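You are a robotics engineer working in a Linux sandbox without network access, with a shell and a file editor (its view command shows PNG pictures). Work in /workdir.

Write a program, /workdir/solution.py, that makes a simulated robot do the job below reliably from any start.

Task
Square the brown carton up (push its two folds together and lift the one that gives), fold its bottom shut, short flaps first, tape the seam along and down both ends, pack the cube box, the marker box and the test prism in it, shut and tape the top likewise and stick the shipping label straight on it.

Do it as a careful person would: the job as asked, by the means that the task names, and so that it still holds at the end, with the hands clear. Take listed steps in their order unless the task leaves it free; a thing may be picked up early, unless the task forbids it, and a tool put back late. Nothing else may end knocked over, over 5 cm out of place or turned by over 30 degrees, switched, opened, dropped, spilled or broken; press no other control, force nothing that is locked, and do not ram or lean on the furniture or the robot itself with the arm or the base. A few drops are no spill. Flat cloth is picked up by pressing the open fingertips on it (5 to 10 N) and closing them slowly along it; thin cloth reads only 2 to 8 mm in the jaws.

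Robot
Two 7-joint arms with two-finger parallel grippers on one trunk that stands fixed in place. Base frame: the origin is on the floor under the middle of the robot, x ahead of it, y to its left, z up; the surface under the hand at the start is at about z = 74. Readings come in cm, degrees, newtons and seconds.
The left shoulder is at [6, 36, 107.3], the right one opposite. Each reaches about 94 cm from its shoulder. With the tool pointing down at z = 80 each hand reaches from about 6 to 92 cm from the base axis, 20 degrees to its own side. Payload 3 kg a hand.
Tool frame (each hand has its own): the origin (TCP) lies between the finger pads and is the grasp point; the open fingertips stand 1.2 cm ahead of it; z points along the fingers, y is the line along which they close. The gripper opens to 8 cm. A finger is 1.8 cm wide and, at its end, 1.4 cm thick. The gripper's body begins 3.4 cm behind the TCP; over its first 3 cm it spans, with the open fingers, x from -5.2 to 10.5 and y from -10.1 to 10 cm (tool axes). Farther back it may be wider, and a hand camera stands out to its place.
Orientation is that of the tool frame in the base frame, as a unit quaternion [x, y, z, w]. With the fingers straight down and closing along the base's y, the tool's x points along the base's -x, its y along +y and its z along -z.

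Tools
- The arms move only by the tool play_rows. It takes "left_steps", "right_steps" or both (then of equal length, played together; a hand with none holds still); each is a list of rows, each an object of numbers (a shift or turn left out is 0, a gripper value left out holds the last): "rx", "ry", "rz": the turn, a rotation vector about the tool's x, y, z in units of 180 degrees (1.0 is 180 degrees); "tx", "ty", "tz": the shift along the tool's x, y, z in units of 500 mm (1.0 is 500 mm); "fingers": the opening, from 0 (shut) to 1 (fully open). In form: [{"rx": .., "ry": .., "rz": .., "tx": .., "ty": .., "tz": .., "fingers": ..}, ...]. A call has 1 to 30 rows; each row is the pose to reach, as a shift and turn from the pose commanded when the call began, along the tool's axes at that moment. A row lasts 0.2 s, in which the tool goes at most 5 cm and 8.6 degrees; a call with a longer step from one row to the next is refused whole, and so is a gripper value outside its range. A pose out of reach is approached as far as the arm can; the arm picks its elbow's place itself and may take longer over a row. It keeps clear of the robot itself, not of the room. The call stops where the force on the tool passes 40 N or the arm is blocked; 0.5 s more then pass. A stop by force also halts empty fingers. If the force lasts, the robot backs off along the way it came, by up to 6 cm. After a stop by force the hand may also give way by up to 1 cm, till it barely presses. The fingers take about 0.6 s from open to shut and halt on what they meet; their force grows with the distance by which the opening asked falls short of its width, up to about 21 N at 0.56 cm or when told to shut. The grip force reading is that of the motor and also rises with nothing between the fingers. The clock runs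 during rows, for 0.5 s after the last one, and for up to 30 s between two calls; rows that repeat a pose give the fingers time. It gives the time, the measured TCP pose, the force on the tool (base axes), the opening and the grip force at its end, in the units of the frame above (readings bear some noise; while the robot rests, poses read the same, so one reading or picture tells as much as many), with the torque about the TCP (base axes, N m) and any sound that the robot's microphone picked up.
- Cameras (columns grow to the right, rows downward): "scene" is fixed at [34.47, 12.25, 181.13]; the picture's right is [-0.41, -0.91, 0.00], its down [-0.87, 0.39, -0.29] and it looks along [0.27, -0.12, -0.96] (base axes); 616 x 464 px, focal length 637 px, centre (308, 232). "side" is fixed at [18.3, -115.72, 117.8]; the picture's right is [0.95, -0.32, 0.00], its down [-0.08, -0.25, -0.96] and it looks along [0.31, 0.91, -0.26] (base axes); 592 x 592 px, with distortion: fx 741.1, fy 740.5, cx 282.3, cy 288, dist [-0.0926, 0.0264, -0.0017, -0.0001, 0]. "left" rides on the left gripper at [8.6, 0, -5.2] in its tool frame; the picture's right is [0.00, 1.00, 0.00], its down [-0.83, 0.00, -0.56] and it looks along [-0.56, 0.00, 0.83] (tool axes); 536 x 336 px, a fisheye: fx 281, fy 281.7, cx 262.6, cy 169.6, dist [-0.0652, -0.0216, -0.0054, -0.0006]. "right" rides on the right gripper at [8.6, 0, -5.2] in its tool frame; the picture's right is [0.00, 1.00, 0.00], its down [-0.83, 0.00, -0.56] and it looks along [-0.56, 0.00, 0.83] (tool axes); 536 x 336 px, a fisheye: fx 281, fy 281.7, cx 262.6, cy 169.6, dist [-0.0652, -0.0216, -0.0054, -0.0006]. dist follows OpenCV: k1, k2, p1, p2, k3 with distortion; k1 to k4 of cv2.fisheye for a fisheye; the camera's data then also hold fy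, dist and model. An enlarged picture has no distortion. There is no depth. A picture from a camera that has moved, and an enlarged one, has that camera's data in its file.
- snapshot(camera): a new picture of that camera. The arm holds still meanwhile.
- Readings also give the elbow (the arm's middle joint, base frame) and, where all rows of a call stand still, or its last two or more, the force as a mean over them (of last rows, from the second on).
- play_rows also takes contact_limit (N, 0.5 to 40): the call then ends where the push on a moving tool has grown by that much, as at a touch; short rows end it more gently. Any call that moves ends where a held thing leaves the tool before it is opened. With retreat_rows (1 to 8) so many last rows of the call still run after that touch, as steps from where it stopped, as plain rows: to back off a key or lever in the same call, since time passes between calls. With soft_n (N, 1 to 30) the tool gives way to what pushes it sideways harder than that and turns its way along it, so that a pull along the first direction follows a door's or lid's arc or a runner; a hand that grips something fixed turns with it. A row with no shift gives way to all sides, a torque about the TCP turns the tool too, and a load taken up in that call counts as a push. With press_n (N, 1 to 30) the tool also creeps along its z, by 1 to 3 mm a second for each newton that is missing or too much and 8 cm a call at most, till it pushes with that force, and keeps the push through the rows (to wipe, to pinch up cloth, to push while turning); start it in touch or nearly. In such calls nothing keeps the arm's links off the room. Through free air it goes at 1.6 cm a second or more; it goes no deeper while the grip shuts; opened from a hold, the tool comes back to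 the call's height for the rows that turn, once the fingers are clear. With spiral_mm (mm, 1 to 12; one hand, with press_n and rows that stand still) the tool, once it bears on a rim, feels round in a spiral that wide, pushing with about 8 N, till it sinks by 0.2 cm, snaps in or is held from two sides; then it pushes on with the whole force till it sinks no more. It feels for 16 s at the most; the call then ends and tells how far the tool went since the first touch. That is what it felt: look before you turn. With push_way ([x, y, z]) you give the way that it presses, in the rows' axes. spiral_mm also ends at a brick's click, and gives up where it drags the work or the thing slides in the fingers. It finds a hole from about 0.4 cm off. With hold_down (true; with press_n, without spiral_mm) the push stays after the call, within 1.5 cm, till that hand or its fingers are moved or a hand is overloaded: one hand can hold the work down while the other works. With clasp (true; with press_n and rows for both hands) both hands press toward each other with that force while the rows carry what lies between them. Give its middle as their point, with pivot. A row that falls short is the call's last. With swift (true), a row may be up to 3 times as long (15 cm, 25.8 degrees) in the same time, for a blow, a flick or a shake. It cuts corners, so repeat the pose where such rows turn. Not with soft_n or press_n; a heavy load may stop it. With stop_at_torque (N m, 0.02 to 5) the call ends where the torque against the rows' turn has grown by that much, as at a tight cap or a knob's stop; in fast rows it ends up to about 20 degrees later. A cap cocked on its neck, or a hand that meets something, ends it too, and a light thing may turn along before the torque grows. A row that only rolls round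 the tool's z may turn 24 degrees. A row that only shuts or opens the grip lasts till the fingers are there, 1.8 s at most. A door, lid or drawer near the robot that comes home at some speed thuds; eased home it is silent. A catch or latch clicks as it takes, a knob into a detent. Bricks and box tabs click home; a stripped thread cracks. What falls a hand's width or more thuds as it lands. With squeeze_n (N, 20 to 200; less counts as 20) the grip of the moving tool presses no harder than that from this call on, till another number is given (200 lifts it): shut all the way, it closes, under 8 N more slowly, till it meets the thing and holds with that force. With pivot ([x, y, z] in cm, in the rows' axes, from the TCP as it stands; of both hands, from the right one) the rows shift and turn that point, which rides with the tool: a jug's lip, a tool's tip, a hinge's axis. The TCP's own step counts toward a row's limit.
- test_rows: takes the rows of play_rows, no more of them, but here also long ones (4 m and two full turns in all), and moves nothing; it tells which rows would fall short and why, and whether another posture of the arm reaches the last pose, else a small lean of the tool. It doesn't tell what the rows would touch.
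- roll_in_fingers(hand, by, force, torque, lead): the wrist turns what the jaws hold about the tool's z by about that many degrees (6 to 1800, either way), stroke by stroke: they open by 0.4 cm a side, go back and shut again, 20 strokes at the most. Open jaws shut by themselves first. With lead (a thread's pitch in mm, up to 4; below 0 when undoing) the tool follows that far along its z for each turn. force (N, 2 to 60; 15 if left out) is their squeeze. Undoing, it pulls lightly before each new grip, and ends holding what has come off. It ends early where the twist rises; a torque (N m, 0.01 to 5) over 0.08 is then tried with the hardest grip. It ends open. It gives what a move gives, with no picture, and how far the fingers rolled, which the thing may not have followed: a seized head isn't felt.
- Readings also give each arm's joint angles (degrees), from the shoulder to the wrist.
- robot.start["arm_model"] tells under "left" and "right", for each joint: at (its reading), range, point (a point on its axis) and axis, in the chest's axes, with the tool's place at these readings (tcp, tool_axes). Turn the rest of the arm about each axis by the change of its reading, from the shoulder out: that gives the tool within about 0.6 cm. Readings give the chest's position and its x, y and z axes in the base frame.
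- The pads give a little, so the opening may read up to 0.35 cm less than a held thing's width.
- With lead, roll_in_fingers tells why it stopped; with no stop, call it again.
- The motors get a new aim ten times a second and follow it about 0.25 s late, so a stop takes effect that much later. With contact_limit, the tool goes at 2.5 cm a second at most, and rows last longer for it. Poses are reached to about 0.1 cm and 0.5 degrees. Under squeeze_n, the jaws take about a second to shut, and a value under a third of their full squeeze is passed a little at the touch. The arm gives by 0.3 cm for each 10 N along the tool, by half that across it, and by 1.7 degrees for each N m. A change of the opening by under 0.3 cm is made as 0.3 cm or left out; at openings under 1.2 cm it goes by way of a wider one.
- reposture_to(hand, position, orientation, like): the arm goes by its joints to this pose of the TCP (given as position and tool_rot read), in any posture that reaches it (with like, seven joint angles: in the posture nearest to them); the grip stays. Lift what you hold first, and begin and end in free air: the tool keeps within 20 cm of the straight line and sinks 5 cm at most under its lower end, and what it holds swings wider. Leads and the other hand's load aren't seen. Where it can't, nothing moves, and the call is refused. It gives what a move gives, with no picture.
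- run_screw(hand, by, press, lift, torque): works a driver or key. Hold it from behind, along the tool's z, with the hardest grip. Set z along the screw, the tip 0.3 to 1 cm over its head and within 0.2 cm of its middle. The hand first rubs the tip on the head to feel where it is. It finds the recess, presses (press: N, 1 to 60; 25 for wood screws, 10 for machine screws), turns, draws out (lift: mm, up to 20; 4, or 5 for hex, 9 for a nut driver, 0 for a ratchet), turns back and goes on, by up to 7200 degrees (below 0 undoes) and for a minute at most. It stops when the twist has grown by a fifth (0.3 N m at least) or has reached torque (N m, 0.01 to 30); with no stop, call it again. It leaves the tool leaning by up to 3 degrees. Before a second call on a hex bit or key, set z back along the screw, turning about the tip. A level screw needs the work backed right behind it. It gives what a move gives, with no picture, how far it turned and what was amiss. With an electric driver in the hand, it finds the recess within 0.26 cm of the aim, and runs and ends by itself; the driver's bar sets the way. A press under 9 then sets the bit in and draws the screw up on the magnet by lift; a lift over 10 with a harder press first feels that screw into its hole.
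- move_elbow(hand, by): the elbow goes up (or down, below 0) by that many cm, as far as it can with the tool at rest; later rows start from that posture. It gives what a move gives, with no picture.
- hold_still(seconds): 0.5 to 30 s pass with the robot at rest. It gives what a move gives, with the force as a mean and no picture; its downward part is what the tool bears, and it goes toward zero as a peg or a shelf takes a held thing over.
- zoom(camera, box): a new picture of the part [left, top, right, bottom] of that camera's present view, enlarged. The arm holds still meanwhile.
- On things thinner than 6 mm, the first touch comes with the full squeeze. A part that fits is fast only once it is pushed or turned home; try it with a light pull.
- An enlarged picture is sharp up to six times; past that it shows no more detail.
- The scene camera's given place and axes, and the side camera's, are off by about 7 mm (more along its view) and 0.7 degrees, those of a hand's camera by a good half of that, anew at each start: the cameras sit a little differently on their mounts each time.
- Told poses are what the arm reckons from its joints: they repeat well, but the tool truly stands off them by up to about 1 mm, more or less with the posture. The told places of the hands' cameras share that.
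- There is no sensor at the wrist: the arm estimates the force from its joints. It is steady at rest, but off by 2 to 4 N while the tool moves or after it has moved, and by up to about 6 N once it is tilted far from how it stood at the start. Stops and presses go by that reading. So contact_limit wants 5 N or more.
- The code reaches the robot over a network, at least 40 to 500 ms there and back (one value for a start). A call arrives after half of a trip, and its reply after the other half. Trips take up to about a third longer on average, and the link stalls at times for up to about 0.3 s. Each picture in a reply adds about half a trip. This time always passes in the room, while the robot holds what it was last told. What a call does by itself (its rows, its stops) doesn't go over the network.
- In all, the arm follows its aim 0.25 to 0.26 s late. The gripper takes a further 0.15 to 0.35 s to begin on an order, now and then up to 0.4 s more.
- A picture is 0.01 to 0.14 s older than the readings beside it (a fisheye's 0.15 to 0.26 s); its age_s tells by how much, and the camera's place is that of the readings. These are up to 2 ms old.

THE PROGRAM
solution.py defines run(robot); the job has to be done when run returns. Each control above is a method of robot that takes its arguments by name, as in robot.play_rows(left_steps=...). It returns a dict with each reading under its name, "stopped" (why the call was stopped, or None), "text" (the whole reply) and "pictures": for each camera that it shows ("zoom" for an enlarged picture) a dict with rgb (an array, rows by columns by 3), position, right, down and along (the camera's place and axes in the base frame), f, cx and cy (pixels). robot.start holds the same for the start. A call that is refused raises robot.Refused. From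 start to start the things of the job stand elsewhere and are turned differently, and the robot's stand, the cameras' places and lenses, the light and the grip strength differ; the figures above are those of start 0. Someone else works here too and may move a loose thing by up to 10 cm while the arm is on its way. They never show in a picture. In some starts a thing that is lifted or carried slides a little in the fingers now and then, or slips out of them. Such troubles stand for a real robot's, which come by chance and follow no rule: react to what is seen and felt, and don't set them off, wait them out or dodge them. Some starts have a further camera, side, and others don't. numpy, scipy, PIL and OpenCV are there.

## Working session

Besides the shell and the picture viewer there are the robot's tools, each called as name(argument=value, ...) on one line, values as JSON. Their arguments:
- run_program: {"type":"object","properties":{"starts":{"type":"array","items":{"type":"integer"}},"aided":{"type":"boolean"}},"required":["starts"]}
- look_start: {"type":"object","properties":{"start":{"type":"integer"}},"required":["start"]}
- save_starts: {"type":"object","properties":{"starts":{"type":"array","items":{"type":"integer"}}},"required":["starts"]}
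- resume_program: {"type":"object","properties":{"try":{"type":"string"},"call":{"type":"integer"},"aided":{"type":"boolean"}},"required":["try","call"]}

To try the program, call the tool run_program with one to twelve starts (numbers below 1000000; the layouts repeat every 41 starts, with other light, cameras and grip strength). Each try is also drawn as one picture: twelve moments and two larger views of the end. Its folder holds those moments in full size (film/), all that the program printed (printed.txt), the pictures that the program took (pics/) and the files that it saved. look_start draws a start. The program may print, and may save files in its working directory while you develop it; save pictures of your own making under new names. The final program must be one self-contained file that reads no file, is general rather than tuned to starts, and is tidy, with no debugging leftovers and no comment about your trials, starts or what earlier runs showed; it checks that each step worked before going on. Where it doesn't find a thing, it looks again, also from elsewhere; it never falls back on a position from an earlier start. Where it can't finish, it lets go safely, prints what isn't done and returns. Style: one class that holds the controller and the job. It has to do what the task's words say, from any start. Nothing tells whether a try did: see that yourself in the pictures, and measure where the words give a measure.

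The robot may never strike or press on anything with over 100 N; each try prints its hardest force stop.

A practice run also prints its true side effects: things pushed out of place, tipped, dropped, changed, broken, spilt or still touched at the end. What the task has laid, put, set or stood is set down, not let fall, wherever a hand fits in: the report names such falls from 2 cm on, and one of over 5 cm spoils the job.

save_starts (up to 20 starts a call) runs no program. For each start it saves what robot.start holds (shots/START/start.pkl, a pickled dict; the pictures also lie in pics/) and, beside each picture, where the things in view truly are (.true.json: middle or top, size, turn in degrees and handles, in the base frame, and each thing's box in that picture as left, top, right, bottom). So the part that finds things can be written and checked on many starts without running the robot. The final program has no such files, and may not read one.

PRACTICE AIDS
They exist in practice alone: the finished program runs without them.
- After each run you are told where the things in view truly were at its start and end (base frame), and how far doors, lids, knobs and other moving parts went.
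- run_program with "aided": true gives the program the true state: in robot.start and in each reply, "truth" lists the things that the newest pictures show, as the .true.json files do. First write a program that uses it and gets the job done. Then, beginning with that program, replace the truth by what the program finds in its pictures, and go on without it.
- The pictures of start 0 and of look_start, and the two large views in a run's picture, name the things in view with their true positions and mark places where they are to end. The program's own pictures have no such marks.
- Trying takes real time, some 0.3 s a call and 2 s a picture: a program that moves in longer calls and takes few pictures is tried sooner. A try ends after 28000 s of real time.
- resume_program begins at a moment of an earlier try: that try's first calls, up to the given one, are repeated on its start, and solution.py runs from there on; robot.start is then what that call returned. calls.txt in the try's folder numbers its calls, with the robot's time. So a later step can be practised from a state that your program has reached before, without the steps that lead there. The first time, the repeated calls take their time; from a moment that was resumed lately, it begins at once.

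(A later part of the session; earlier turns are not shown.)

View /workdir/v/a.png

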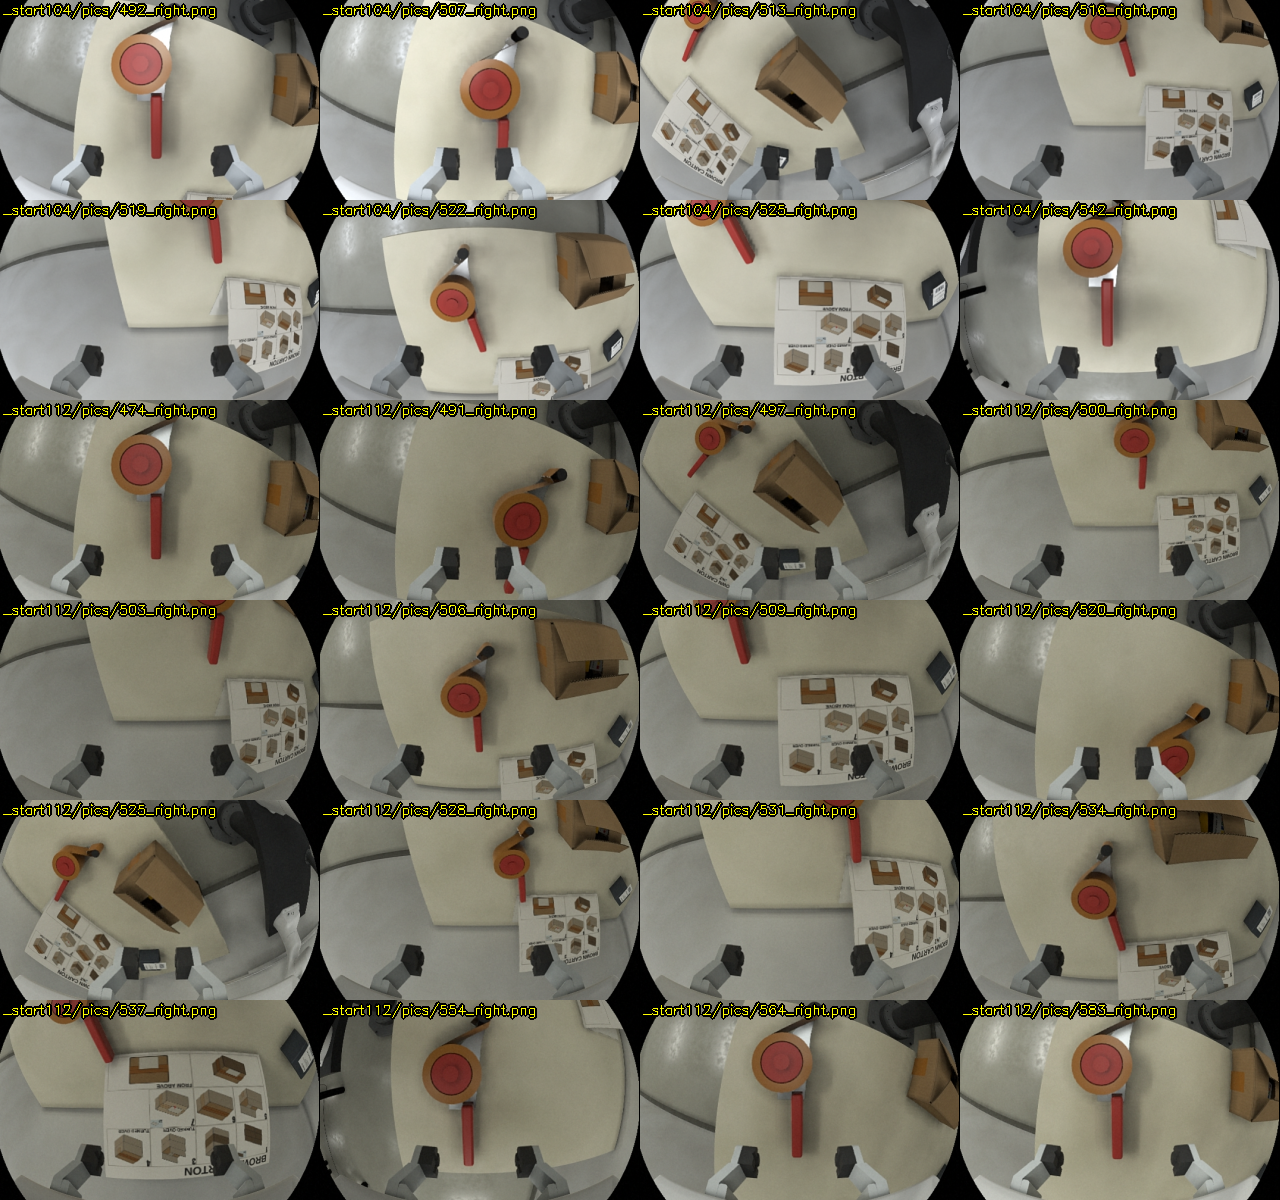

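```bash
cd /workdir; ls; cat mk; wc -l src/*.py; diff -r src old/src_083 && echo same
```

```text
__pycache__
aid.py
dev.py
dry.py
ed.py
endpics.py
ex0.py
ex1.py
ex2.py
ex3.py
fl.py
fz.py
gn.py
kp.py
ks.py
lay.py
lib.py
lint.py
mk
mont.py
old
ortho.py
pics
plan.py
pr1.py
runs
shots
slow.py
solution.py
sq.py
src
st.py
start0
su.py
sv.py
sw.py
t1.py
t2.py
tab.json
v
vt.py
wrap.py
x1.py
x2.py
x3.py
x4.py
x5.py
x6.py
x7.py
x8.py
x9.py
#!/usr/bin/env python
"""./mk [first=STAGE] [last=STAGE] [from=RUNDIR:STAGE] [quiet] [final] [extra.py]"""
import sys,glob,base64,pickle,types
o=dict(a.split('=') if '=' in a else (a,1) for a in sys.argv[1:])
src=''.join(open(f).read() for f in sorted(glob.glob('/workdir/src/*.py')))
if 'final' not in o:
    st=None
    if 'from' in o:
        d,s=o['from'].split(':'); d=glob.glob(f'/workdir/runs/{d}*')[0]; S=pickle.load(open(f'{d}/state_{s}.pkl','rb'))
        for c in S['camera'].values(): c.rgb=c.rgb*0
        import zlib
        st=base64.b64encode(zlib.compress(pickle.dumps(S))).decode(); print('resume',d.split('/')[-1],'call',S['ncall'])
    src+=open('/workdir/aid.py').read().replace('base64.b64decode(STATE)','__import__("zlib").decompress(base64.b64decode(STATE))')
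    src+=f'\nFIRST,LAST,STATE,LOUD,LOUDPLAN,HOVER={o.get("first")!r},{o.get("last")!r},{st!r},{"quiet" not in o},{"plans" in o},{"hover" in o}\n'
    for k in o:
        if k.endswith('.py'): src+=open('/workdir/'+k).read()
compile(src,'solution.py','exec'); open('/workdir/solution.py','w').write(src)
   256 src/a_head.py
   248 src/b_vision.py
   341 src/c_robot.py
   397 src/d_look.py
   265 src/e_square.py
   153 src/f_fold.py
   326 src/g_tape.py
   161 src/h_pack.py
   111 src/i_label.py
    57 src/y_run.py
  2315 total
same
```

```bash
cd /workdir; ./mk final; wc solution.py; cat src/g_tape.py
```

```text
  2315  14538 119621 solution.py
    # ------------------------------------------------------------ the tape gun

    @staticmethod
    def at_gun(gun):
        """The tool's pose when it holds the gun that lies at that place."""
        return gun.at + GUN_LEVEL * Z + gun.axes @ GUN_GRIP[0], gun.axes @ GUN_GRIP[1]

    def over_gun(self, gun):
        return shifted(self.at_gun(gun), 9 * Z)

    def look_at_gun(self):
        """The gun's place, if it lies right side up near where it was."""
        above = self.at_gun(self.gun)
        self.prepare({"right": [shifted(above, 22 * Z), shifted(above, 10 * Z), above]})
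        self.wait(0.5)
        gun = self.find_gun([self.picture("right")])
        if gun and gun.score > 0.7 and np.linalg.norm(gun.at - self.gun.at) < 14:
            self.note_gun(gun)
            return gun
        return None

    def grasp_gun(self, then):
        """Take the lying gun by its handle; gives the list of moves that suits best, of those from then(gun)."""
        grasp, choices = self.at_gun(self.gun), then(self.gun)
        down = [(*shifted(grasp, 12 * Z), 5.5), (*grasp, 5.5)]
        self.carry("right", None, gun_balls(GUN_GRIP))
        try:
            best = self.prepare(*(joined({"right": down}, *moves) for moves in choices))
        finally:
            self.carry("right")
        self.move(step=2, right=down)
        self.grip(right=0)
        if abs(self.opening("right") - 2.15) > 0.4:
            raise Stopped("the tape gun is not in the hand")
        return choices[best]

    def release_gun(self, gun):
        self.carry("right")
        self.grip(right=5.5)
        self.note_gun(gun)
        self.try_move(step=2.5, rest=0, right=[shifted(self.aim["right"], 9 * Z)])

    def gun_place(self):
        """Where the gun waits: at the table's right end, nose toward the robot, so that it only has to be tipped up."""
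        return place(min(self.near_edge + 26, 75), max(self.right_end + 15, -58), -165)

    def slide_gun(self, goal):
        """Slide the gun to the goal; it is turned, about its roll, at the end of its way that is farther right."""
        def then(gun):
            ends = [each.at + each.axes @ GUN_BALANCE for each in (gun, goal)]
            pivot, least = min(ends, key=lambda end: end[1]), wrap(goal.yaw - gun.yaw)
            turns = [gun.yaw + np.linspace(0, by, 13) for by in (least, least - 360 * np.sign(least)) if abs(by) < 270]
            ways = [[place(*(pivot - turn(Z, yaw) @ GUN_BALANCE)[:2], yaw) for yaw in yaws] + [goal] for yaws in turns]
            return [[{"right": [self.at_gun(spot) for spot in way]}, {"right": [self.over_gun(goal)]}] for way in ways]

        slide, _ = self.grasp_gun(then)
        self.move(step=2, swing=5, **slide)
        self.release_gun(goal)

    def search_gun(self):
        """Look all over the table for the gun; gives the middle of its handle, the way to its nose, and the views."""
        x = self.near_edge + 12
        views = self.lookout_views()
        for hand, y in (("right", -55), ("right", -35), ("left", 20), ("right", -10)):
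            views += self.views_from_above(hand, [vec(x, y, TABLE + 40)])
            found = self.find_handle(views)
            if found:
                break
        else:
            raise RuntimeError("the tape gun is not to be seen on the table")
        above = vec(*found[0][:2], max(found[0][2] + 24, TABLE + 32))
        close = self.views_from_above("right", [above + by for by in ((-6, -13, 0), (-22, 0, 0), (-6, 13, 0))])
        return (*(self.find_handle(views + close) or found), close)

    def lay_down_hanging_gun(self, left, on_edge):
        """Lay the gun, which hangs by its butt, on free table, with the tool's y to its left (1) or right (-1).

        A gun that was taken on its edge comes down on its roll, and is then rolled over to the right.
        """
        middle, start = vec(min(self.near_edge + 19, 66), self.right_end + 21, TABLE), self.aim["right"]

        def path(yaw, length=28.0):
            way, side = turn(Z, yaw)[:, 0], turn(Z, yaw)[:, 1]
            axes = frame(leaning(-way, 0 if on_edge else 25), y=left * side)
            nose = middle + 14 * way + 6 * on_edge * side
            line = np.linspace(start[0] * (1, 1, 0) + TABLE * Z, nose, 12)
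            clear = next((h for h in (3, 10, 23)
                          if min(distance_to(line + Z * (h + 6), box).min() for box in self.boxes()) > 6), 31)
            top, end = Z * max(TABLE + 29 + clear, start[0][2]), 8.1 if on_edge else GUN_LEVEL
            arc = [(nose - way * length * cos(a) + Z * (end + (length - end) * sin(a)), axes)
                   for a in range(90, -1, -6)]
            rim = nose - way * length - 2.7 * side
            arc += [(rim + turn(way, a) @ (arc[-1][0] - rim), turn(way, a) @ axes) for a in (14, 28, 42)] * on_edge
            return [start, (start[0] * (1, 1, 0) + top, start[1]), (nose * (1, 1, 0) + top, axes),
                    (nose + 32 * Z, axes), *arc]

        def lying(yaw):
            return place(*(middle - turn(Z, yaw) @ GUN_BALANCE)[:2], yaw)

        yaw = min(range(0, 360, 45), key=lambda yaw: self.plan({"right": 0}, right=path(yaw))[0]
                  + self.plan(right=[self.at_gun(lying(yaw))])[0]
                  + min(hand_gap(path(yaw), self.boxes()) - 2, 0) ** 2 * 10)
        self.move(step=2.5, right=path(yaw)[1:4])
        self.try_move(step=0.3, rest=0, options={"contact_limit": 7}, right=path(yaw, 22)[4:5])
        self.move(step=1.5, swing=5, right=path(yaw, self.pose("right")[0][2] - TABLE)[5:])
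        self.carry("right")
        self.grip(right=7)
        self.withdraw(step=1, right=-6 * self.aim["right"][1][:, 2])
        self.release_gun(lying(yaw))

    def fetch_gun(self):
        """Lift the fallen gun by its butt, and lay it right side up on the right of the table."""
        self.things.pop("tape gun", None)
        middle, along, views = self.search_gun()
        way, butt, lying = unit(along * (1, 1, 0)), middle - 4 * along, self.find_gun(views)
        butt[2] = max(butt[2], TABLE + 2)
        self.things["tape gun"] = [block(middle + 16 * along, frame(along, x=Z), (10, 16, 19))]
        ways = [[(butt - 10 * axes[:, 2] + 8 * Z, axes, 7.5), (butt - 5 * axes[:, 2], axes, 7.5), (butt, axes, 7.5),
                 (butt + 5 * way + 29 * Z, frame(leaning(-way, lean / 2), x=axes[:, 0]))]
                for lean in (20, 0, -20) for axes in (frame(leaning(-way, lean), x=camera * way) for camera in (1, -1))]
        room = [min(hand_gap(poses[:3], self.boxes()), 1) for poses in ways]
        ways = [poses for poses, gap in zip(ways, room) if gap > max(room) - 1]
        poses = ways[self.prepare(*({"right": poses} for poses in ways))]
        self.move(step=2, right=poses[:2])
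        self.try_move(step=0.5, options={"contact_limit": 10}, right=poses[2:3])
        self.grip(right=0)
        if not 1.7 < self.opening("right") < 4:
            raise Stopped("the tape gun is not in the hand")
        on_edge = self.opening("right") > 2.7
        left = np.sign(poses[2][1][:, 1] @ np.cross(Z, way)) * (1 if on_edge or lying and lying.score > 0.7 else -1)
        self.carry("right", "tape gun", [((0, 0, z), 5) for z in (10, 17, 24)])
        self.move(step=1.5, right=poses[3:])
        self.lay_down_hanging_gun(left, on_edge)

    def bring_gun_to(self, goal):
        for _ in range(8):
            gun = self.look_at_gun()
            if gun is None:
                self.attempt(self.fetch_gun)
            elif np.linalg.norm(gun.at - goal.at) > 2.5 or abs(wrap(gun.yaw - goal.yaw)) > 12:
                self.attempt(self.slide_gun, goal)
            else:
                return
            if self.held["right"]:
                self.attempt(self.lay_down_hanging_gun, 1, False)
        raise RuntimeError("the tape gun could not be moved")

    def raising(self, gun):
        """The tool's poses that stand the lying gun on its nose, which slides on the table toward the carton."""
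        nose = vec(ROLLER[0] + 1.1, ROLLER[1], -GUN_LEVEL)
        start, poses = gun.at + gun.axes @ (*nose[:2], 0), []
        spot = self.carton.at + 22 * self.carton.u + GUN_LEVEL * self.carton.v
        for share in np.linspace(0, 1, 17):
            pitch = share ** 2
            axes = turn(Z, gun.yaw + wrap(self.carton.yaw - 90 - gun.yaw) * share) @ turn(Y, 90 * pitch)
            at = start + (spot - start) * share + Z * (0.1 * (share > 0) + 3 * max(0, pitch - 0.6))
            poses.append((at + axes @ (GUN_GRIP[0] - nose), axes @ GUN_GRIP[1]))
        return poses

    def take_gun(self):
        """Hold the long flaps shut with the left hand, and tip the gun up with the right."""
        parts = self.taping_parts()
        self.grasp_gun(lambda gun: [[parts["close"], {"right": self.raising(gun)}, *list(parts.values())[1:]]])
        self.move(step=0.8, **parts["close"])
        self.move(step=0.4, **parts["hold"])
        if self.force("left")[2] > 21:
            raise Stopped("the long flaps do not close")
        self.carry("right", "tape gun", gun_balls(GUN_GRIP))
        self.move(step=2, swing=5, rest=0, right=self.raising(self.gun))

    def lay_gun_down(self):
        goal = self.gun_place()
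        way = self.raising(goal)[::-1]
        way.insert(0, shifted(way[0], Z * (hinge_height(self.lower) + 3)))
        self.swing_elbow("right", {"right": way})
        if self.plan({"right": 0}, right=[self.aim["right"], *way])[0] > 60:
            self.prepare({"right": way})
        self.move(step=3, rest=0, right=way[:2])
        self.move(step=2, swing=5, right=way[2:])
        self.release_gun(goal)

    def roller_at(self, along, height, tilt):
        """The tool's pose with the roller that far along the seam and over the top; tilt leans the handle forward."""
        way = -self.carton.u
        x, y = -Z * cos(tilt) - way * sin(tilt), Z * sin(tilt) - way * cos(tilt)
        axes = np.column_stack([x, y, np.cross(x, y)])
        roller = self.hinge() + way * along + Z * (CARD + height)
        return roller + axes @ (GUN_GRIP[0] - ROLLER), axes @ GUN_GRIP[1]

    def straddle(self, along, height, opening):
        """The left fingertips over both long flaps, that far along the seam."""
        way = -self.carton.u
        return self.hinge() + way * along + Z * (CARD + height + TIP), frame(leaning(way, 5), x=way), opening

    def taping_parts(self, sink=0.0, firm=0.0):
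        """The moves of a pass of tape, by name.

        `sink` is how much lower than reckoned the roller meets the top, `firm` how much deeper it aims into the card.
        """
        r, edge = ROLLER_RADIUS, LENGTH / 2 + CARD
        wall, top, first, second = edge + r, r - 0.4 - firm / 3, -edge - r + 0.9 + firm, edge + r - 1.15 - firm

        def gun(*points):
            return {"right": [self.roller_at(along, height - sink, tilt) for along, height, tilt in points]}

        def hold(*points):
            return {"left": [self.straddle(*point) for point in points]}

        def aside(height, out):
            u, v = self.carton.u, self.carton.v
            axes = turn(v, -45) @ frame(leaning(v, 36), x=v)
            corner = axes @ (0.9, 1.4 * np.sign(-axes[2, 1]), TIP)
            return self.hinge() - 8 * u + v * (7 + out) + Z * (CARD + height) - corner, axes, 0

        return {
            "close": hold((9.3, 10, 8), (9.3, 5, 8), (9.3, 2, 7.5), (9.3, 0.3, 5)),
            "hold": hold((9.3, -0.8, 5)),
            "come": gun((-wall - 3, -5.8, -30), (-wall - 1.2, -5.8, -47)),
            "first end": gun((first, -5.8, -47), (first, -0.5, -47), (-wall + 0.7, r + 0.6, -47)),
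            "over": gun((-wall + 1, r + 0.7, -3), (-10.4, r + 0.7, -3)),
            "touch": gun((-10.4, r - 1.2, -3)),
            "set in": gun((-10.4, top, -3), (-7.5, top, -3)),
            "first half": gun((-7.5, top, -3), (0.5, top, -3)),
            "change": {"left": [self.straddle(10.5, 3, 5), shifted(self.straddle(15, 5, 0), 10 * self.carton.v),
                                aside(4, 4), aside(1, 0)]},
            "steady": {"left": [aside(-1.05, 0)]},
            "second half": gun((0.5, top, -3), (10, top, -3)),
            "round": gun((11, r - 0.3, 3),
                         *((edge + (r - 0.5) * sin(a), (r - 0.5) * cos(a), a * 76 / 90) for a in (30, 60, 90))),
            "second end": gun((second, -0.5, 76), (second, -5.3, 76)),
            "cut": gun((wall - 0.6, -5, 60), (wall - 0.6, -4.5, 42), (wall - 0.3, -4.5, 34)),
            "leave": gun((wall + 3, -4, 34), (wall + 6, 5, 20)),
            "let go": {"left": [aside(4, 3), aside(12, 6)]},
            "back": gun((0, 5, 0), (-22, 5, 0)),
        }

    def roll_on(self, name, sink, back):
        """Lay a stretch of tape; unless the tape is heard to run, go back by those moves and press harder."""
        for firm in (0, 0.5, 1):
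            self.sounds.clear()
            self.move(step=0.55, swing=4, **self.taping_parts(sink, firm)[name])
            if "rip" in self.sounds:
                return
            self.move(step=1, swing=4,
                      right=[self.roller_at(along, height - sink, tilt) for along, height, tilt in back])
        raise Stopped(f"the tape does not take on the {name}")

    def lay_tape(self):
        """One pass: up the first end, along the seam and down the other end, where the tape is cut."""
        parts, wall, clear = self.taping_parts(), LENGTH / 2 + CARD + ROLLER_RADIUS + 1, ROLLER_RADIUS + 0.5
        moves = list(parts.values())

        def play(*moves):
            for name, step in moves:
                self.move(step=step, swing=4, **parts[name])

        def press_lacking():
            return np.clip((8.5 - self.force("right")[2] + weight) * GIVE, -0.15, 0.3)

        self.swing_elbow("right", *moves[2:5])
        play(("come", 2))
        self.roll_on("first end", 0, [(-wall, clear, -47), (-wall, -5.8, -47)])
        play(("over", 0.6))
        self.swing_elbow("right", *moves[5:])
        weight = self.force("right")[2]
        self.try_move(step=0.12, rest=0, options={"contact_limit": 7}, **parts["touch"])
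        sink = self.roller_at(-10.4, ROLLER_RADIUS - 0.2, -3)[0][2] - self.pose("right")[0][2]
        parts = self.taping_parts(sink)
        play(("hold", 0.4), ("set in", 0.55))
        sink += press_lacking()
        self.roll_on("first half", sink, [(0.5, clear, -3), (-7.5, clear, -3)])
        sink += press_lacking()
        parts = self.taping_parts(sink)
        play(("change", 2), ("steady", 0.4))
        self.roll_on("second half", sink, [(10, clear, -3), (0.5, clear, -3)])
        play(("round", 0.6))
        self.roll_on("second end", sink, [(wall, -5.3, 76), (wall, 0, 76)])
        play(("cut", 0.5), ("leave", 1.5), ("let go", 3), ("back", 3))

    def turn_seam_to(self, yaw):
        for _ in range(3):
            if abs(yaw - self.carton.yaw) < 4:
                return
            self.attempt(self.swivel, yaw)
            self.look_at_upright(self.lower, self.carton.flaps)

    def face_gun_arm(self):
        """Turn the seam across the right arm's reach, which is the only way that the arm can follow it."""
        self.turn_seam_to(heading(self.carton.at - self.arm["right"].point[1]) - 96)

    def bare_stretches(self):
        """How many spots along the seam and down its ends look like the bare card beside them."""
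        carton, top, bare = self.carton, self.hinge() + CARD * Z, 0
        for hand, end in zip(HANDS, (-1, 1)):
            out = end * carton.u
            self.prepare(*({hand: [(top + 13 * side + 17 * Z, frame(leaning(side, 5), x=side))]}
                           for side in (turn(Z, by) @ out for by in (0, -15, 15))))
            self.grip(**{hand: 8})
            view = self.picture(hand)
            spots = [top + out * along for along in np.arange(0, 10.5, 2)]
            spots += [top + out * (LENGTH / 2 + CARD) - Z * down for down in (1.3, 3.3)]
            pixels = project(view, np.array([[spot + carton.v * v for v in (-0.8, 0, 0.8, -6, -5, 5, 6)]
                                             for spot in spots]))
            red, blue, light = (np.median(tone[:, 3:], axis=1) - np.median(tone[:, :3], axis=1)
                                for tone in (sample(tone, pixels) for tone in view.tones))
            bare += np.sum(np.hypot(red - blue, light) < 0.08)
        return bare

    def tape(self):
        """Tape the seam and look the tape over; a pass that leaves a gap is followed by another."""
        for _ in range(5):
            self.face_gun_arm()
            if min(self.carton.flaps[::2]) < 36:
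                self.turn_seam_to(STATION_YAW)
                self.fold_long_flaps()
                self.face_gun_arm()
            self.bring_gun_to(self.gun_place())
            laid = self.attempt(self.take_gun) and self.attempt(self.lay_tape)
            if not (self.held["right"] and self.attempt(self.lay_gun_down)):
                if self.held["right"]:
                    self.attempt(self.lay_gun_down)
                self.bring_gun_to(self.gun_place())
            if min(self.look_at_upright(self.lower, SHUT, FOLDED).flaps[::2]) > 80 and self.bare_stretches() <= laid:
                return
        raise RuntimeError("the tape does not cover the seam and its ends")
```

```bash
cd /workdir; cat src/a_head.py src/b_vision.py
```

```text
"""Erect a carton, pack it, tape it shut and label it, with two arms and their hand cameras.

Lengths are in cm and angles in degrees, in the robot's base frame. A pose is (position, axes).
"""
import re
from contextlib import suppress
from types import SimpleNamespace

import cv2
import numpy as np
from scipy.spatial.transform import Rotation

X, Y, Z = np.eye(3)
HANDS = ("left", "right")
TABLE, TABLE_LENGTH = 74.0, 124.0
WALL_GAP = 6.5  # from the table's left end to the board on the wall
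TIP = 1.2  # the fingertips stand this far ahead of the TCP
GIVE = 0.03  # an arm gives way by this much for each newton

# The carton: inner length and width, height of its walls, width of its flaps, thickness of the card.
LENGTH, WIDTH, WALL, FLAP, SHORT_FLAP, CARD = 22.0, 16.0, 10.1, 8.0, 7.65, 0.35
LID = WALL + 2 * CARD  # height of the shut carton
STATION_YAW = -40.0  # heading of the seam while the carton is folded and packed
SQUEEZE = 0.5  # each hand aims this far into a wall that it clasps


class Stopped(RuntimeError):
    """A move did not go as it should; the step may be tried again."""


class Unseen(RuntimeError):
    """The pictures do not show what was looked for."""


# ---------------------------------------------------------------- geometry

def vec(*values):
    return np.array(values, float)


def unit(v):
    return np.asarray(v, float) / np.linalg.norm(v)


def sin(angle):
    return np.sin(np.radians(angle))


def cos(angle):
    return np.cos(np.radians(angle))


def wrap(angle, period=360.0):
    return (angle + period / 2) % period - period / 2


def heading(v):
    return np.degrees(np.arctan2(v[1], v[0]))


def turn(axis, angle):
    return Rotation.from_rotvec(unit(axis) * np.radians(angle)).as_matrix()


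def frame(z, x=None, y=None):
    """Axes with the given z, and with x or y as near as can be to the one given."""
    z = unit(z)
    x = unit(x - z * (x @ z)) if y is None else unit(np.cross(y, z))
    return np.column_stack([x, np.cross(z, x), z])


def leaning(side, lean):
    """Direction of fingers that point down from a hand which leans toward `side`."""
    return -Z * cos(lean) - side * sin(lean)


def shifted(pose, by):
    return (pose[0] + by, *pose[1:])


def angle_between(a, b):
    return np.degrees(np.arccos(np.clip((np.trace(a.T @ b) - 1) / 2, -1, 1)))


def blend(a, b, count):
    """`count` even steps from pose a to pose b."""
    twist = Rotation.from_matrix(a[1].T @ b[1]).as_rotvec()
    return [(a[0] + (b[0] - a[0]) * f, a[1] @ Rotation.from_rotvec(twist * f).as_matrix(), *b[2:])
            for f in np.arange(1, count + 1) / count]


def in_steps(paths, step, swing):
    """Cut paths of equal length, whose poses are reached together, into short steps."""
    out = {hand: [path[0]] for hand, path in paths.items()}
    for i in range(1, len(next(iter(paths.values())))):
        need = max(max(np.linalg.norm(p[i][0] - p[i - 1][0]) / step, angle_between(p[i - 1][1], p[i][1]) / swing)
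                   for p in paths.values())
        for hand, path in paths.items():
            out[hand] += blend(path[i - 1], path[i], max(1, int(np.ceil(need - 1e-3))))
    return out


def joined(*parts):
    """Moves of one hand or both, which follow each other, as a path of the same length for each hand."""
    paths = {hand: [next(part[hand][0] for part in parts if hand in part)]
             for hand in HANDS if any(hand in part for part in parts)}
    for part in parts:
        count = max(map(len, part.values()))
        for hand, path in paths.items():
            path += part.get(hand, [])
            path += path[-1:] * (count - len(part.get(hand, [])))
    return paths


def stretch(paths, first, last):
    return {hand: path[first:last] for hand, path in paths.items()}


def block(middle, axes, size):
    """A cuboid, as an obstacle."""
    return np.asarray(middle, float), axes, np.asarray(size, float) / 2


def slab(points):
    """The cuboid with these eight corners, which come in the order that corners() gives."""
    edges = points[[4, 2, 1]] - points[0]
    return block(points.mean(0), frame(edges[2], x=edges[0]), np.linalg.norm(edges, axis=1))


def corners(box):
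    signs = np.array([(i, j, k) for i in (-1, 1) for j in (-1, 1) for k in (-1, 1)])
    return box[0] + (signs * box[2]) @ box[1].T


def distance_to(points, box):
    d = np.abs((points - box[0]) @ box[1]) - box[2]
    return np.linalg.norm(np.maximum(d, 0), axis=-1) + np.minimum(d.max(-1), 0)


def place(x, y, yaw, **more):
    """Where a thing stands on the table."""
    axes = turn(Z, yaw)
    return SimpleNamespace(at=vec(x, y, TABLE), yaw=yaw, axes=axes, u=axes[:, 0], v=axes[:, 1], **more)


# ---------------------------------------------------------------- kinematics

# Spheres (place in the tool frame, radius) that cover the hand; the last eight stand for what it holds.
HAND_BALLS = [((0, 0, -13), 4.5), ((0, -6, -12.5), 3), ((0, -7.3, -6.7), 3.4), ((0, -2.5, -6.7), 3.4),
              ((0, 2.5, -6.7), 3.4), ((0, 7.3, -6.7), 3.4), ((9.3, 0, -6.3), 1.9), ((5.5, 0, -8), 1.2),
              ((-3.6, 0, -6.2), 2.1), ((0, -3.6, -1), 2.2), ((0, 3.6, -1), 2.2)] + [((0, 0, -1), 2)] * 8
LINK_BALLS = 18


def arm_model(data, origin, axes):
    """Joint axes of one arm in the base frame, and spheres that cover its links."""
    point = np.array(data["point"]) @ axes + origin
    axis = np.array([unit(a) for a in data["axis"]]) @ axes
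    tcp = np.array(data["tcp"]) @ axes + origin
    tool = Rotation.from_matrix((np.array(data["tool_axes"]) @ axes).T).as_matrix()
    fore, bulge = axis[4] * np.sign(axis[4] @ (point[4] - point[3])), -axis[5]
    balls = [(1, point[1] + 5.5 * axis[1], 6.5), (1, point[1] - 5.5 * axis[1], 6.5), (1, (point[1] + point[2]) / 2, 6),
             (2, point[2], 6), (2, point[3] + 5.5 * axis[3], 6.2), (3, point[3] - 5.5 * axis[3], 6.2),
             (3, point[4] - 36 * fore, 6), (4, point[4] - 27 * fore, 6), (4, point[4] - 19 * fore + 3 * bulge, 5.5),
             (4, point[4] - 10 * fore + 8 * bulge, 4), (4, point[4] + 8.5 * bulge, 5.3), (5, point[4], 5.4),
             (5, tcp - 24.5 * tool[:, 2], 5), (5, tcp - 18.5 * tool[:, 2], 5), (4, point[4] + 4.3 * bulge, 5.4)]
    balls += [(3, point[3] + share * (point[4] - point[3]), 6.5) for share in (0.35, 0.55, 0.75)]
    balls += [(6, tcp + tool @ at, radius) for at, radius in HAND_BALLS]
    link, ball, radius = map(np.array, zip(*balls))
    return SimpleNamespace(zero=np.array(data["at"]), limits=np.array(data["range"]), point=point, axis=axis,
                           skew=np.array([np.cross(np.eye(3), a) for a in axis]), tcp=tcp, tool=tool,
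                           link=link, ball=ball, radius=radius.astype(float))


def chain(arm, q):
    """Turn and shift of each link, for many postures at once."""
    a = np.radians(q - arm.zero)[:, :, None, None]
    own = np.eye(3) + np.sin(a) * arm.skew + (1 - np.cos(a)) * (arm.skew @ arm.skew)
    offset = arm.point - (own @ arm.point[:, :, None])[..., 0]
    axes, shift = own.copy(), offset.copy()
    for i in range(1, 7):
        shift[:, i] = shift[:, i - 1] + (axes[:, i - 1] @ offset[:, i, :, None])[..., 0]
        axes[:, i] = axes[:, i - 1] @ own[:, i]
    return axes, shift


def tool_pose(arm, q):
    axes, shift = chain(arm, q[None])
    return axes[0, 6] @ arm.tcp + shift[0, 6], axes[0, 6] @ arm.tool


def arm_balls(arm, q):
    axes, shift = chain(arm, q.reshape(-1, 7))
    balls = (axes[:, arm.link] @ arm.ball[:, :, None])[..., 0] + shift[:, arm.link]
    return balls.reshape(*q.shape[:-1], -1, 3)


def jacobian(arm, q):
    """Place and axes of the tool, and how they change with each joint; 30 cm count as much as a radian."""
    axes, shift = chain(arm, q)
    tcp = axes[:, 6] @ arm.tcp + shift[:, 6]
    point, axis = (axes @ arm.point[:, :, None])[..., 0] + shift, (axes @ arm.axis[:, :, None])[..., 0]
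    return tcp, axes[:, 6] @ arm.tool, np.concatenate([np.cross(axis, tcp[:, None] - point) / 30, axis], 2)


def agility(arm, q):
    """How far each posture is from one in which the tool can't move some way."""
    jac = jacobian(arm, q.reshape(-1, 7))[2]
    return np.sqrt(np.abs(np.linalg.eigvalsh(jac.transpose(0, 2, 1) @ jac)[:, 0])).reshape(q.shape[:-1])


def solve(arm, q, pose, rounds=3):
    """Least joint motions that take the postures q to the pose, and how far each falls short."""
    for _ in range(rounds):
        tcp, axes, jac = jacobian(arm, q)
        error = np.hstack([(pose[0] - tcp) / 30, Rotation.from_matrix(pose[1] @ axes.transpose(0, 2, 1)).as_rotvec()])
        size = np.linalg.norm(error, axis=1)
        error *= np.minimum(1, 0.4 / (size + 1e-9))[:, None]
        change = jac @ np.linalg.solve(jac.transpose(0, 2, 1) @ jac + 1e-3 * np.eye(6), error[..., None])
        q = np.clip(q + np.degrees(change[..., 0]), *arm.limits.T)
    return q, size * 30


def postures(arm, pose, near):
    """Distinct postures that reach the pose."""
    random = np.random.default_rng(0)
    q = arm.limits.mean(1) + random.uniform(-0.45, 0.45, (300, 7)) * np.ptp(arm.limits, axis=1)
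    q[:, 3] = random.uniform(70, 150, len(q))
    q[:40] = near + random.normal(0, 1, (40, 7)) * np.linspace(0, 40, 40)[:, None]
    q, short = solve(arm, q, pose, 30)
    q = q[short < 0.05]
    return q[np.sort(np.unique(np.round(q / 11), axis=0, return_index=True)[1])]


def follow(arm, q, poses):
    """How the postures q go along the poses, and how far each falls short at worst."""
    trace, worst = [], np.zeros(len(q))
    for pose in poses:
        q, short = solve(arm, q, pose)
        trace.append(q)
        worst = np.maximum(worst, short)
    return np.array(trace), worst


def ball_gap(a, a_radius, b, b_radius):
    """Gaps between two sets of spheres, pair by pair."""
    squared = (a * a).sum(-1)[..., None] + (b * b).sum(-1)[..., None, :] - 2 * a @ np.swapaxes(b, -1, -2)
    return np.sqrt(np.maximum(squared, 0)) - a_radius[:, None] - b_radius


def hand_gap(poses, boxes):
    """Least gap between a hand at these poses and the boxes."""
    at, radius = map(np.array, zip(*HAND_BALLS[:9], HAND_BALLS[-1]))
    balls = np.array([pose[0] + at @ pose[1].T for pose in poses])
    return min((distance_to(balls, box) - radius).min() for box in boxes)


# ---------------------------------------------------------------- pictures

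def project(view, points):
    """Pixels of points in a view, which is a pinhole or a fisheye picture."""
    x, y, z = np.moveaxis((points - view.position) @ view.axes, -1, 0)
    if view.dist is None:
        scale = 1 / np.maximum(z, 0.5)
    else:
        off = np.hypot(x, y) + 1e-9
        theta = np.minimum(np.arctan2(off, z), 1.4)
        scale = theta * np.polyval([*view.dist[::-1], 1], theta ** 2) / off
    return np.stack([x * scale, y * scale], -1) * view.focal + view.centre


def on_level(view, pixels, z):
    """Points at height z that these pixels of a pinhole view show."""
    flat = (np.asarray(pixels, float) - view.centre) / view.focal
    rays = np.concatenate([flat, np.ones_like(flat[..., :1])], -1) @ view.axes.T
    return view.position + rays * (z - view.position[2]) / rays[..., 2:]


def table_spots(view):
    """The point at the table's height that each pixel of a pinhole view shows."""
    return on_level(view, np.stack(np.meshgrid(*map(np.arange, view.hidden.shape[::-1])), -1), TABLE)


def sample(image, pixels, outside=0.0):
    pixels = pixels.astype(np.float32)
    return cv2.remap(image, pixels[..., 0], pixels[..., 1], cv2.INTER_LINEAR, borderValue=outside)


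def tones(rgb, table):
    """Redness, blueness and lightness of each pixel, as logarithms against the table's colour."""
    level = np.log((cv2.GaussianBlur(rgb.astype(np.float32), (0, 0), 0.8) + 4) / (table + 4).astype(np.float32))
    return level[..., 0] - level[..., 1], level[..., 2] - level[..., 1], level[..., 1]


COLOURS = {
    "brown": lambda r, b, light: (r - b > 0.15) & (r < 0.55) & (b > -0.9) & (b < -0.06),
    "red": lambda r, b, light: (r > 0.4) & (b > -0.2) & (light > -2),
    "yellow": lambda r, b, light: (b < -0.65) & (r < 0.38) & (light > -1),
    "blue": lambda r, b, light: (b - r > 0.38) & (light > -2),
    "dark": lambda r, b, light: (light < -0.7) & (b - r > 0.02) & (b - r < 0.5),
    "white": lambda r, b, light: (b - r > 0.055) & (b - r < 0.3) & (light > -0.7),
    "pale": lambda r, b, light: (b - r > 0.035) & (light > -0.7),
}


def colour_mask(view, *names):
    return np.any([COLOURS[name](*view.tones) for name in names], axis=0).astype(np.uint8)


def blobs(mask, least):
    """The pixels of each patch of at least that size, largest first."""
    _, labels, stats, _ = cv2.connectedComponentsWithStats(mask)
    order = 1 + np.argsort(-stats[1:, cv2.CC_STAT_AREA])
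    return [np.argwhere(labels == i)[:, ::-1] for i in order if stats[i, cv2.CC_STAT_AREA] >= least]


def draw(view, hulls):
    """The share of each pixel that the convex polygons cover."""
    height, width = view.hidden.shape
    image = np.zeros((2 * height, 2 * width), np.uint8)
    for hull in hulls:
        cv2.fillConvexPoly(image, np.int32(np.clip(hull * 2 + 0.5, -9000, 9000) * 16), 255, shift=4)
    return cv2.resize(image, (width, height), interpolation=cv2.INTER_AREA).astype(np.float32) / 255


def outline(view, solids):
    """The picture of a union of convex solids, and points on its rim: two vertices, a share, a normal."""
    pixels = project(view, np.vstack(solids))
    hulls, first = [], 0
    for solid in solids:
        own = np.float32(pixels[first:first + len(solid)])
        hulls.append(first + cv2.convexHull(own, returnPoints=False)[:, 0])
        first += len(solid)
    drawn = draw(view, [pixels[hull] for hull in hulls])
    a, b = np.concatenate(hulls), np.concatenate([np.roll(hull, -1) for hull in hulls])
    counts = np.minimum(np.linalg.norm(pixels[b] - pixels[a], axis=1) / 3 + 0.5, 300).astype(int)
    share = np.concatenate([(np.arange(n) + 0.5) / max(n, 1) for n in counts])[:, None]
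    a, b = np.repeat(a, counts), np.repeat(b, counts)
    edge = pixels[b] - pixels[a]
    normal = edge[:, ::-1] * (1, -1) / np.linalg.norm(edge, axis=1, keepdims=True)
    at = pixels[a] + edge * share
    keep = np.zeros(len(at), bool)
    if len(at):
        keep = (sample(drawn, (at + 2 * normal)[None])[0] < 0.3) & (sample(view.hidden, at[None], 1.0)[0] < 0.5)
    return drawn, at[keep], a[keep], b[keep], share[keep], normal[keep]


def fit(views, masks, model, start, spread, reaches=(3, 3, 3, 2, 2, 1.2, 1.2, 0.7, 0.7, 0.5, 0.5)):
    """Fit a model's outline to masks; gives its values and the share of the rim that then agrees.

    model(values, view) gives convex solids; `spread` is how far each value may be from `start`.
    """
    start, spread = np.asarray(start, float), np.asarray(spread, float)
    values, agree = start.copy(), 0.0
    for reach in reaches:
        rows, misses = [], []
        for view, mask in zip(views, masks):
            solids = model(values, view)
            drawn, at, a, b, share, normal = outline(view, solids)
            if len(at) < 8:
                continue
            points = np.vstack(solids)
            scale = view.focal[0] / np.mean((points - view.position) @ view.axes[:, 2])
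            offsets = np.linspace(-reach, reach, 21) * scale
            lines = at[:, None] + normal[:, None] * offsets[:, None]
            misses.append(sample((mask - drawn) * (1 - view.hidden), lines).mean(1) * 2 * reach)
            pixels, slopes = project(view, points), []
            for nudge in np.eye(len(values)) * 0.02:
                moved = (project(view, np.vstack(model(values + nudge, view))) - pixels) / 0.02 / scale
                slopes.append(((moved[a] * (1 - share) + moved[b] * share) * normal).sum(1))
            rows.append(np.transpose(slopes))
        if not rows:
            return start, 0.0
        rows, misses = np.vstack(rows), np.concatenate(misses)
        weight = 1 / (1 + (misses / (0.3 * reach if reach < 1 else reach)) ** 2) ** 2 / reach ** 2
        values += np.linalg.solve((rows.T * weight) @ rows + np.diag(spread ** -2),
                                  (rows.T * weight) @ misses + (start - values) / spread ** 2)
        agree = np.mean(np.abs(misses) < 0.6 * reach)
    return values, agree


def resampled(view, axes, focal, centre, size):
    """The view as a pinhole camera at the same place would see it."""
    new = SimpleNamespace(**{**vars(view), "axes": axes, "focal": vec(focal, focal), "centre": centre, "dist": None})
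    flat = (np.stack(np.meshgrid(np.arange(size[0]), np.arange(size[1])), -1) - centre) / focal
    pixels = project(view, view.position + 50 * (flat @ axes[:, :2].T + axes[:, 2]))
    new.rgb, new.tones = sample(view.rgb, pixels), [sample(tone, pixels) for tone in view.tones]
    new.hidden = sample(view.hidden, pixels, 1.0)
    return new


def close_up(view, point, radius, size=220):
    """A square view of the ball of that radius round the point."""
    way = point - view.position
    focal = size / 2 * np.linalg.norm(way) / radius
    return resampled(view, frame(way, x=view.axes[:, 0]), focal, vec(size, size) / 2, (size, size))


def overhead(view):
    """A view straight down in which a pixel shows the same spot of the table for every camera."""
    centre = (view.position[:2] - (15, -90))[::-1] * 3
    return resampled(view, np.column_stack([-Y, -X, -Z]), 3 * (view.position[2] - TABLE), (480, 330) - centre,
                     (480, 330))


# ---------------------------------------------------------------- shapes, as lists of convex solids

def cuboid(low, high):
    return corners(block(np.add(low, high) / 2, np.eye(3), np.subtract(high, low)))


def disc(x, y, radius, *heights):
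    return np.array([(x + radius * cos(a), y + radius * sin(a), z) for a in range(0, 360, 15) for z in heights])


def standing_at(solids, x, y, yaw):
    axes = turn(Z, yaw)
    return [solid @ axes.T + (x, y, TABLE) for solid in solids]


OPEN, FOLDED, SHUT = (0, 0, 0, 0), (50, 88, 50, 88), (90, 90, 90, 90)


def carton_shape(opening, lower, upper):
    """Walls and flaps about the carton's middle: x along it, y across, z toward the upper flaps.

    Walls count from the one at -y, anticlockwise; a flap's angle is 90 when it is folded shut.
    """
    slant = WIDTH * vec(cos(opening), sin(opening), 0) / 2
    ends = [i * LENGTH / 2 * X + j * slant for i, j in ((-1, -1), (1, -1), (1, 1), (-1, 1))]
    solids = []
    for i in range(4):
        a, b = ends[i], ends[(i + 1) % 4]
        along = (b - a) / (LENGTH, WIDTH)[i % 2]
        out, half, width = vec(along[1], -along[0], 0), WALL / 2 - CARD * (i % 2), (FLAP, SHORT_FLAP)[i % 2]
        solids.append(np.array([p + out * d + Z * z for p in (a, b) for d in (0, CARD) for z in (-half, half)]))
        for sign, angle in ((-1, lower[i]), (1, upper[i])):
            way, face = sign * Z * cos(angle) - out * sin(angle), out * cos(angle) + sign * Z * sin(angle)
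            solids.append(np.array([p + sign * half * Z + way * r + face * d for p in (a + 0.3 * along, b - 0.3 * along)
                                    for r in (0, width) for d in (0, CARD)]))
    return solids


def lying_shape(opening, far=OPEN):
    """The carton on its long wall, about the middle of that wall on the table."""
    lift = vec(WIDTH / 2 * cos(opening), 0, WIDTH / 2 * sin(opening) + CARD)
    return [solid[:, [0, 2, 1]] + lift for solid in carton_shape(opening, OPEN, far)]


def upright_shape(opening, lower, upper):
    """The carton on its lower flaps, about the spot of the table under its middle."""
    return [solid + Z * (hinge_height(lower) - WALL / 2) for solid in carton_shape(opening, lower, upper)]


def hinge_height(lower):
    """Height of the upper long flaps' folds above the table."""
    return WALL + (CARD if lower == SHUT else FLAP + 0.1)


# Each item: length, width, height, colours, shape.
ITEMS = {
    "marker box": (9.0, 4.6, 3.4, ("blue",), [cuboid((-4.5, -2.3, 0), (4.5, 2.3, 3.4))]),
    "test prism": (10.0, 4.2, 3.6, ("yellow",),
                   [np.array([(x, 2.1 * cos(a), 1.8 + 2.1 * sin(a)) for x in (-5, 5) for a in range(0, 360, 60)])]),
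    "cube box": (8.2, 5.4, 3.0, ("white",), [cuboid((-4.1, -2.7, 2.8), (4.1, 2.7, 3.0))]),
}

# The items in the order of packing: the height at which each is held, its place along the seam, the height of what
# it is set on, and the roll of the hand that gets it there past the end walls.
PACKING = {
    "cube box": SimpleNamespace(grip=2.3, along=-2.1, floor=CARD, roll=18),
    "marker box": SimpleNamespace(grip=2.6, along=0.4, floor=CARD, roll=0),
    "test prism": SimpleNamespace(grip=2.0, along=0.4, floor=CARD + 3.4, roll=0),
}
PACKING_LEAN = 20.0

# The tape gun's frame has its origin in the handle's middle, x toward the nose and z along the roller.
GUN_LEVEL = 2.9
GUN_RED = [cuboid((-6.3, -1, GUN_LEVEL - 1.35), (6.3, 1, GUN_LEVEL + 1.35)), disc(12.3, 2.8, 3.4, 2 * GUN_LEVEL)]
ROLLER, ROLLER_RADIUS = vec(23.4, -3.45, 0), 1.3
GUN_BALANCE = vec(10, 1.7, 0)
GUN_GRIP = vec(5, 0, 0.3), frame(leaning(-X, 24), x=X)


def gun_boxes(gun):
    """The lying gun as obstacles: handle, roll and nose."""
    parts = (((0, 0, 2.3), 0, (13, 2.4, 4.6)), ((12.6, 2.7, 2.9), 0, (10, 10, 5.8)),
             ((12.6, 2.7, 2.9), 45, (10, 10, 5.8)), ((20.7, -1.8, 2.9), -25, (9, 3.6, 5.8)))
    return [block(gun.at + gun.axes @ at, gun.axes @ turn(Z, yaw), size) for at, yaw, size in parts]


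def gun_balls(grip):
    """Spheres, in the tool frame, that cover the gun when the tool has this pose in the gun's frame."""
    parts = ((-5, 0, 1.9), (-1, 0, 1.9), (10.2, 2.7, 3.3), (12.6, 5.1, 3.3), (15, 2.7, 3.3), (12.6, 0.3, 3.3),
             (19, -1.5, 3.1), (22.5, -2.7, 3.2))
    return [((vec(x, y, 0) - grip[0]) @ grip[1], radius) for x, y, radius in parts]


# The label lies on its feeder with its free end toward +x; the leaflet leans back toward +x.
LABEL_LENGTH, LABEL_WIDTH, FEEDER_HEIGHT = 11.4, 7.6, 7.5
LABEL_SHAPE = [cuboid((-LABEL_LENGTH / 2, -LABEL_WIDTH / 2, FEEDER_HEIGHT),
                      (LABEL_LENGTH / 2, LABEL_WIDTH / 2, FEEDER_HEIGHT))]
LEAFLET = block((7.65, 0, 13.25), turn(Y, 30), (0.4, 42, 30.6))
```

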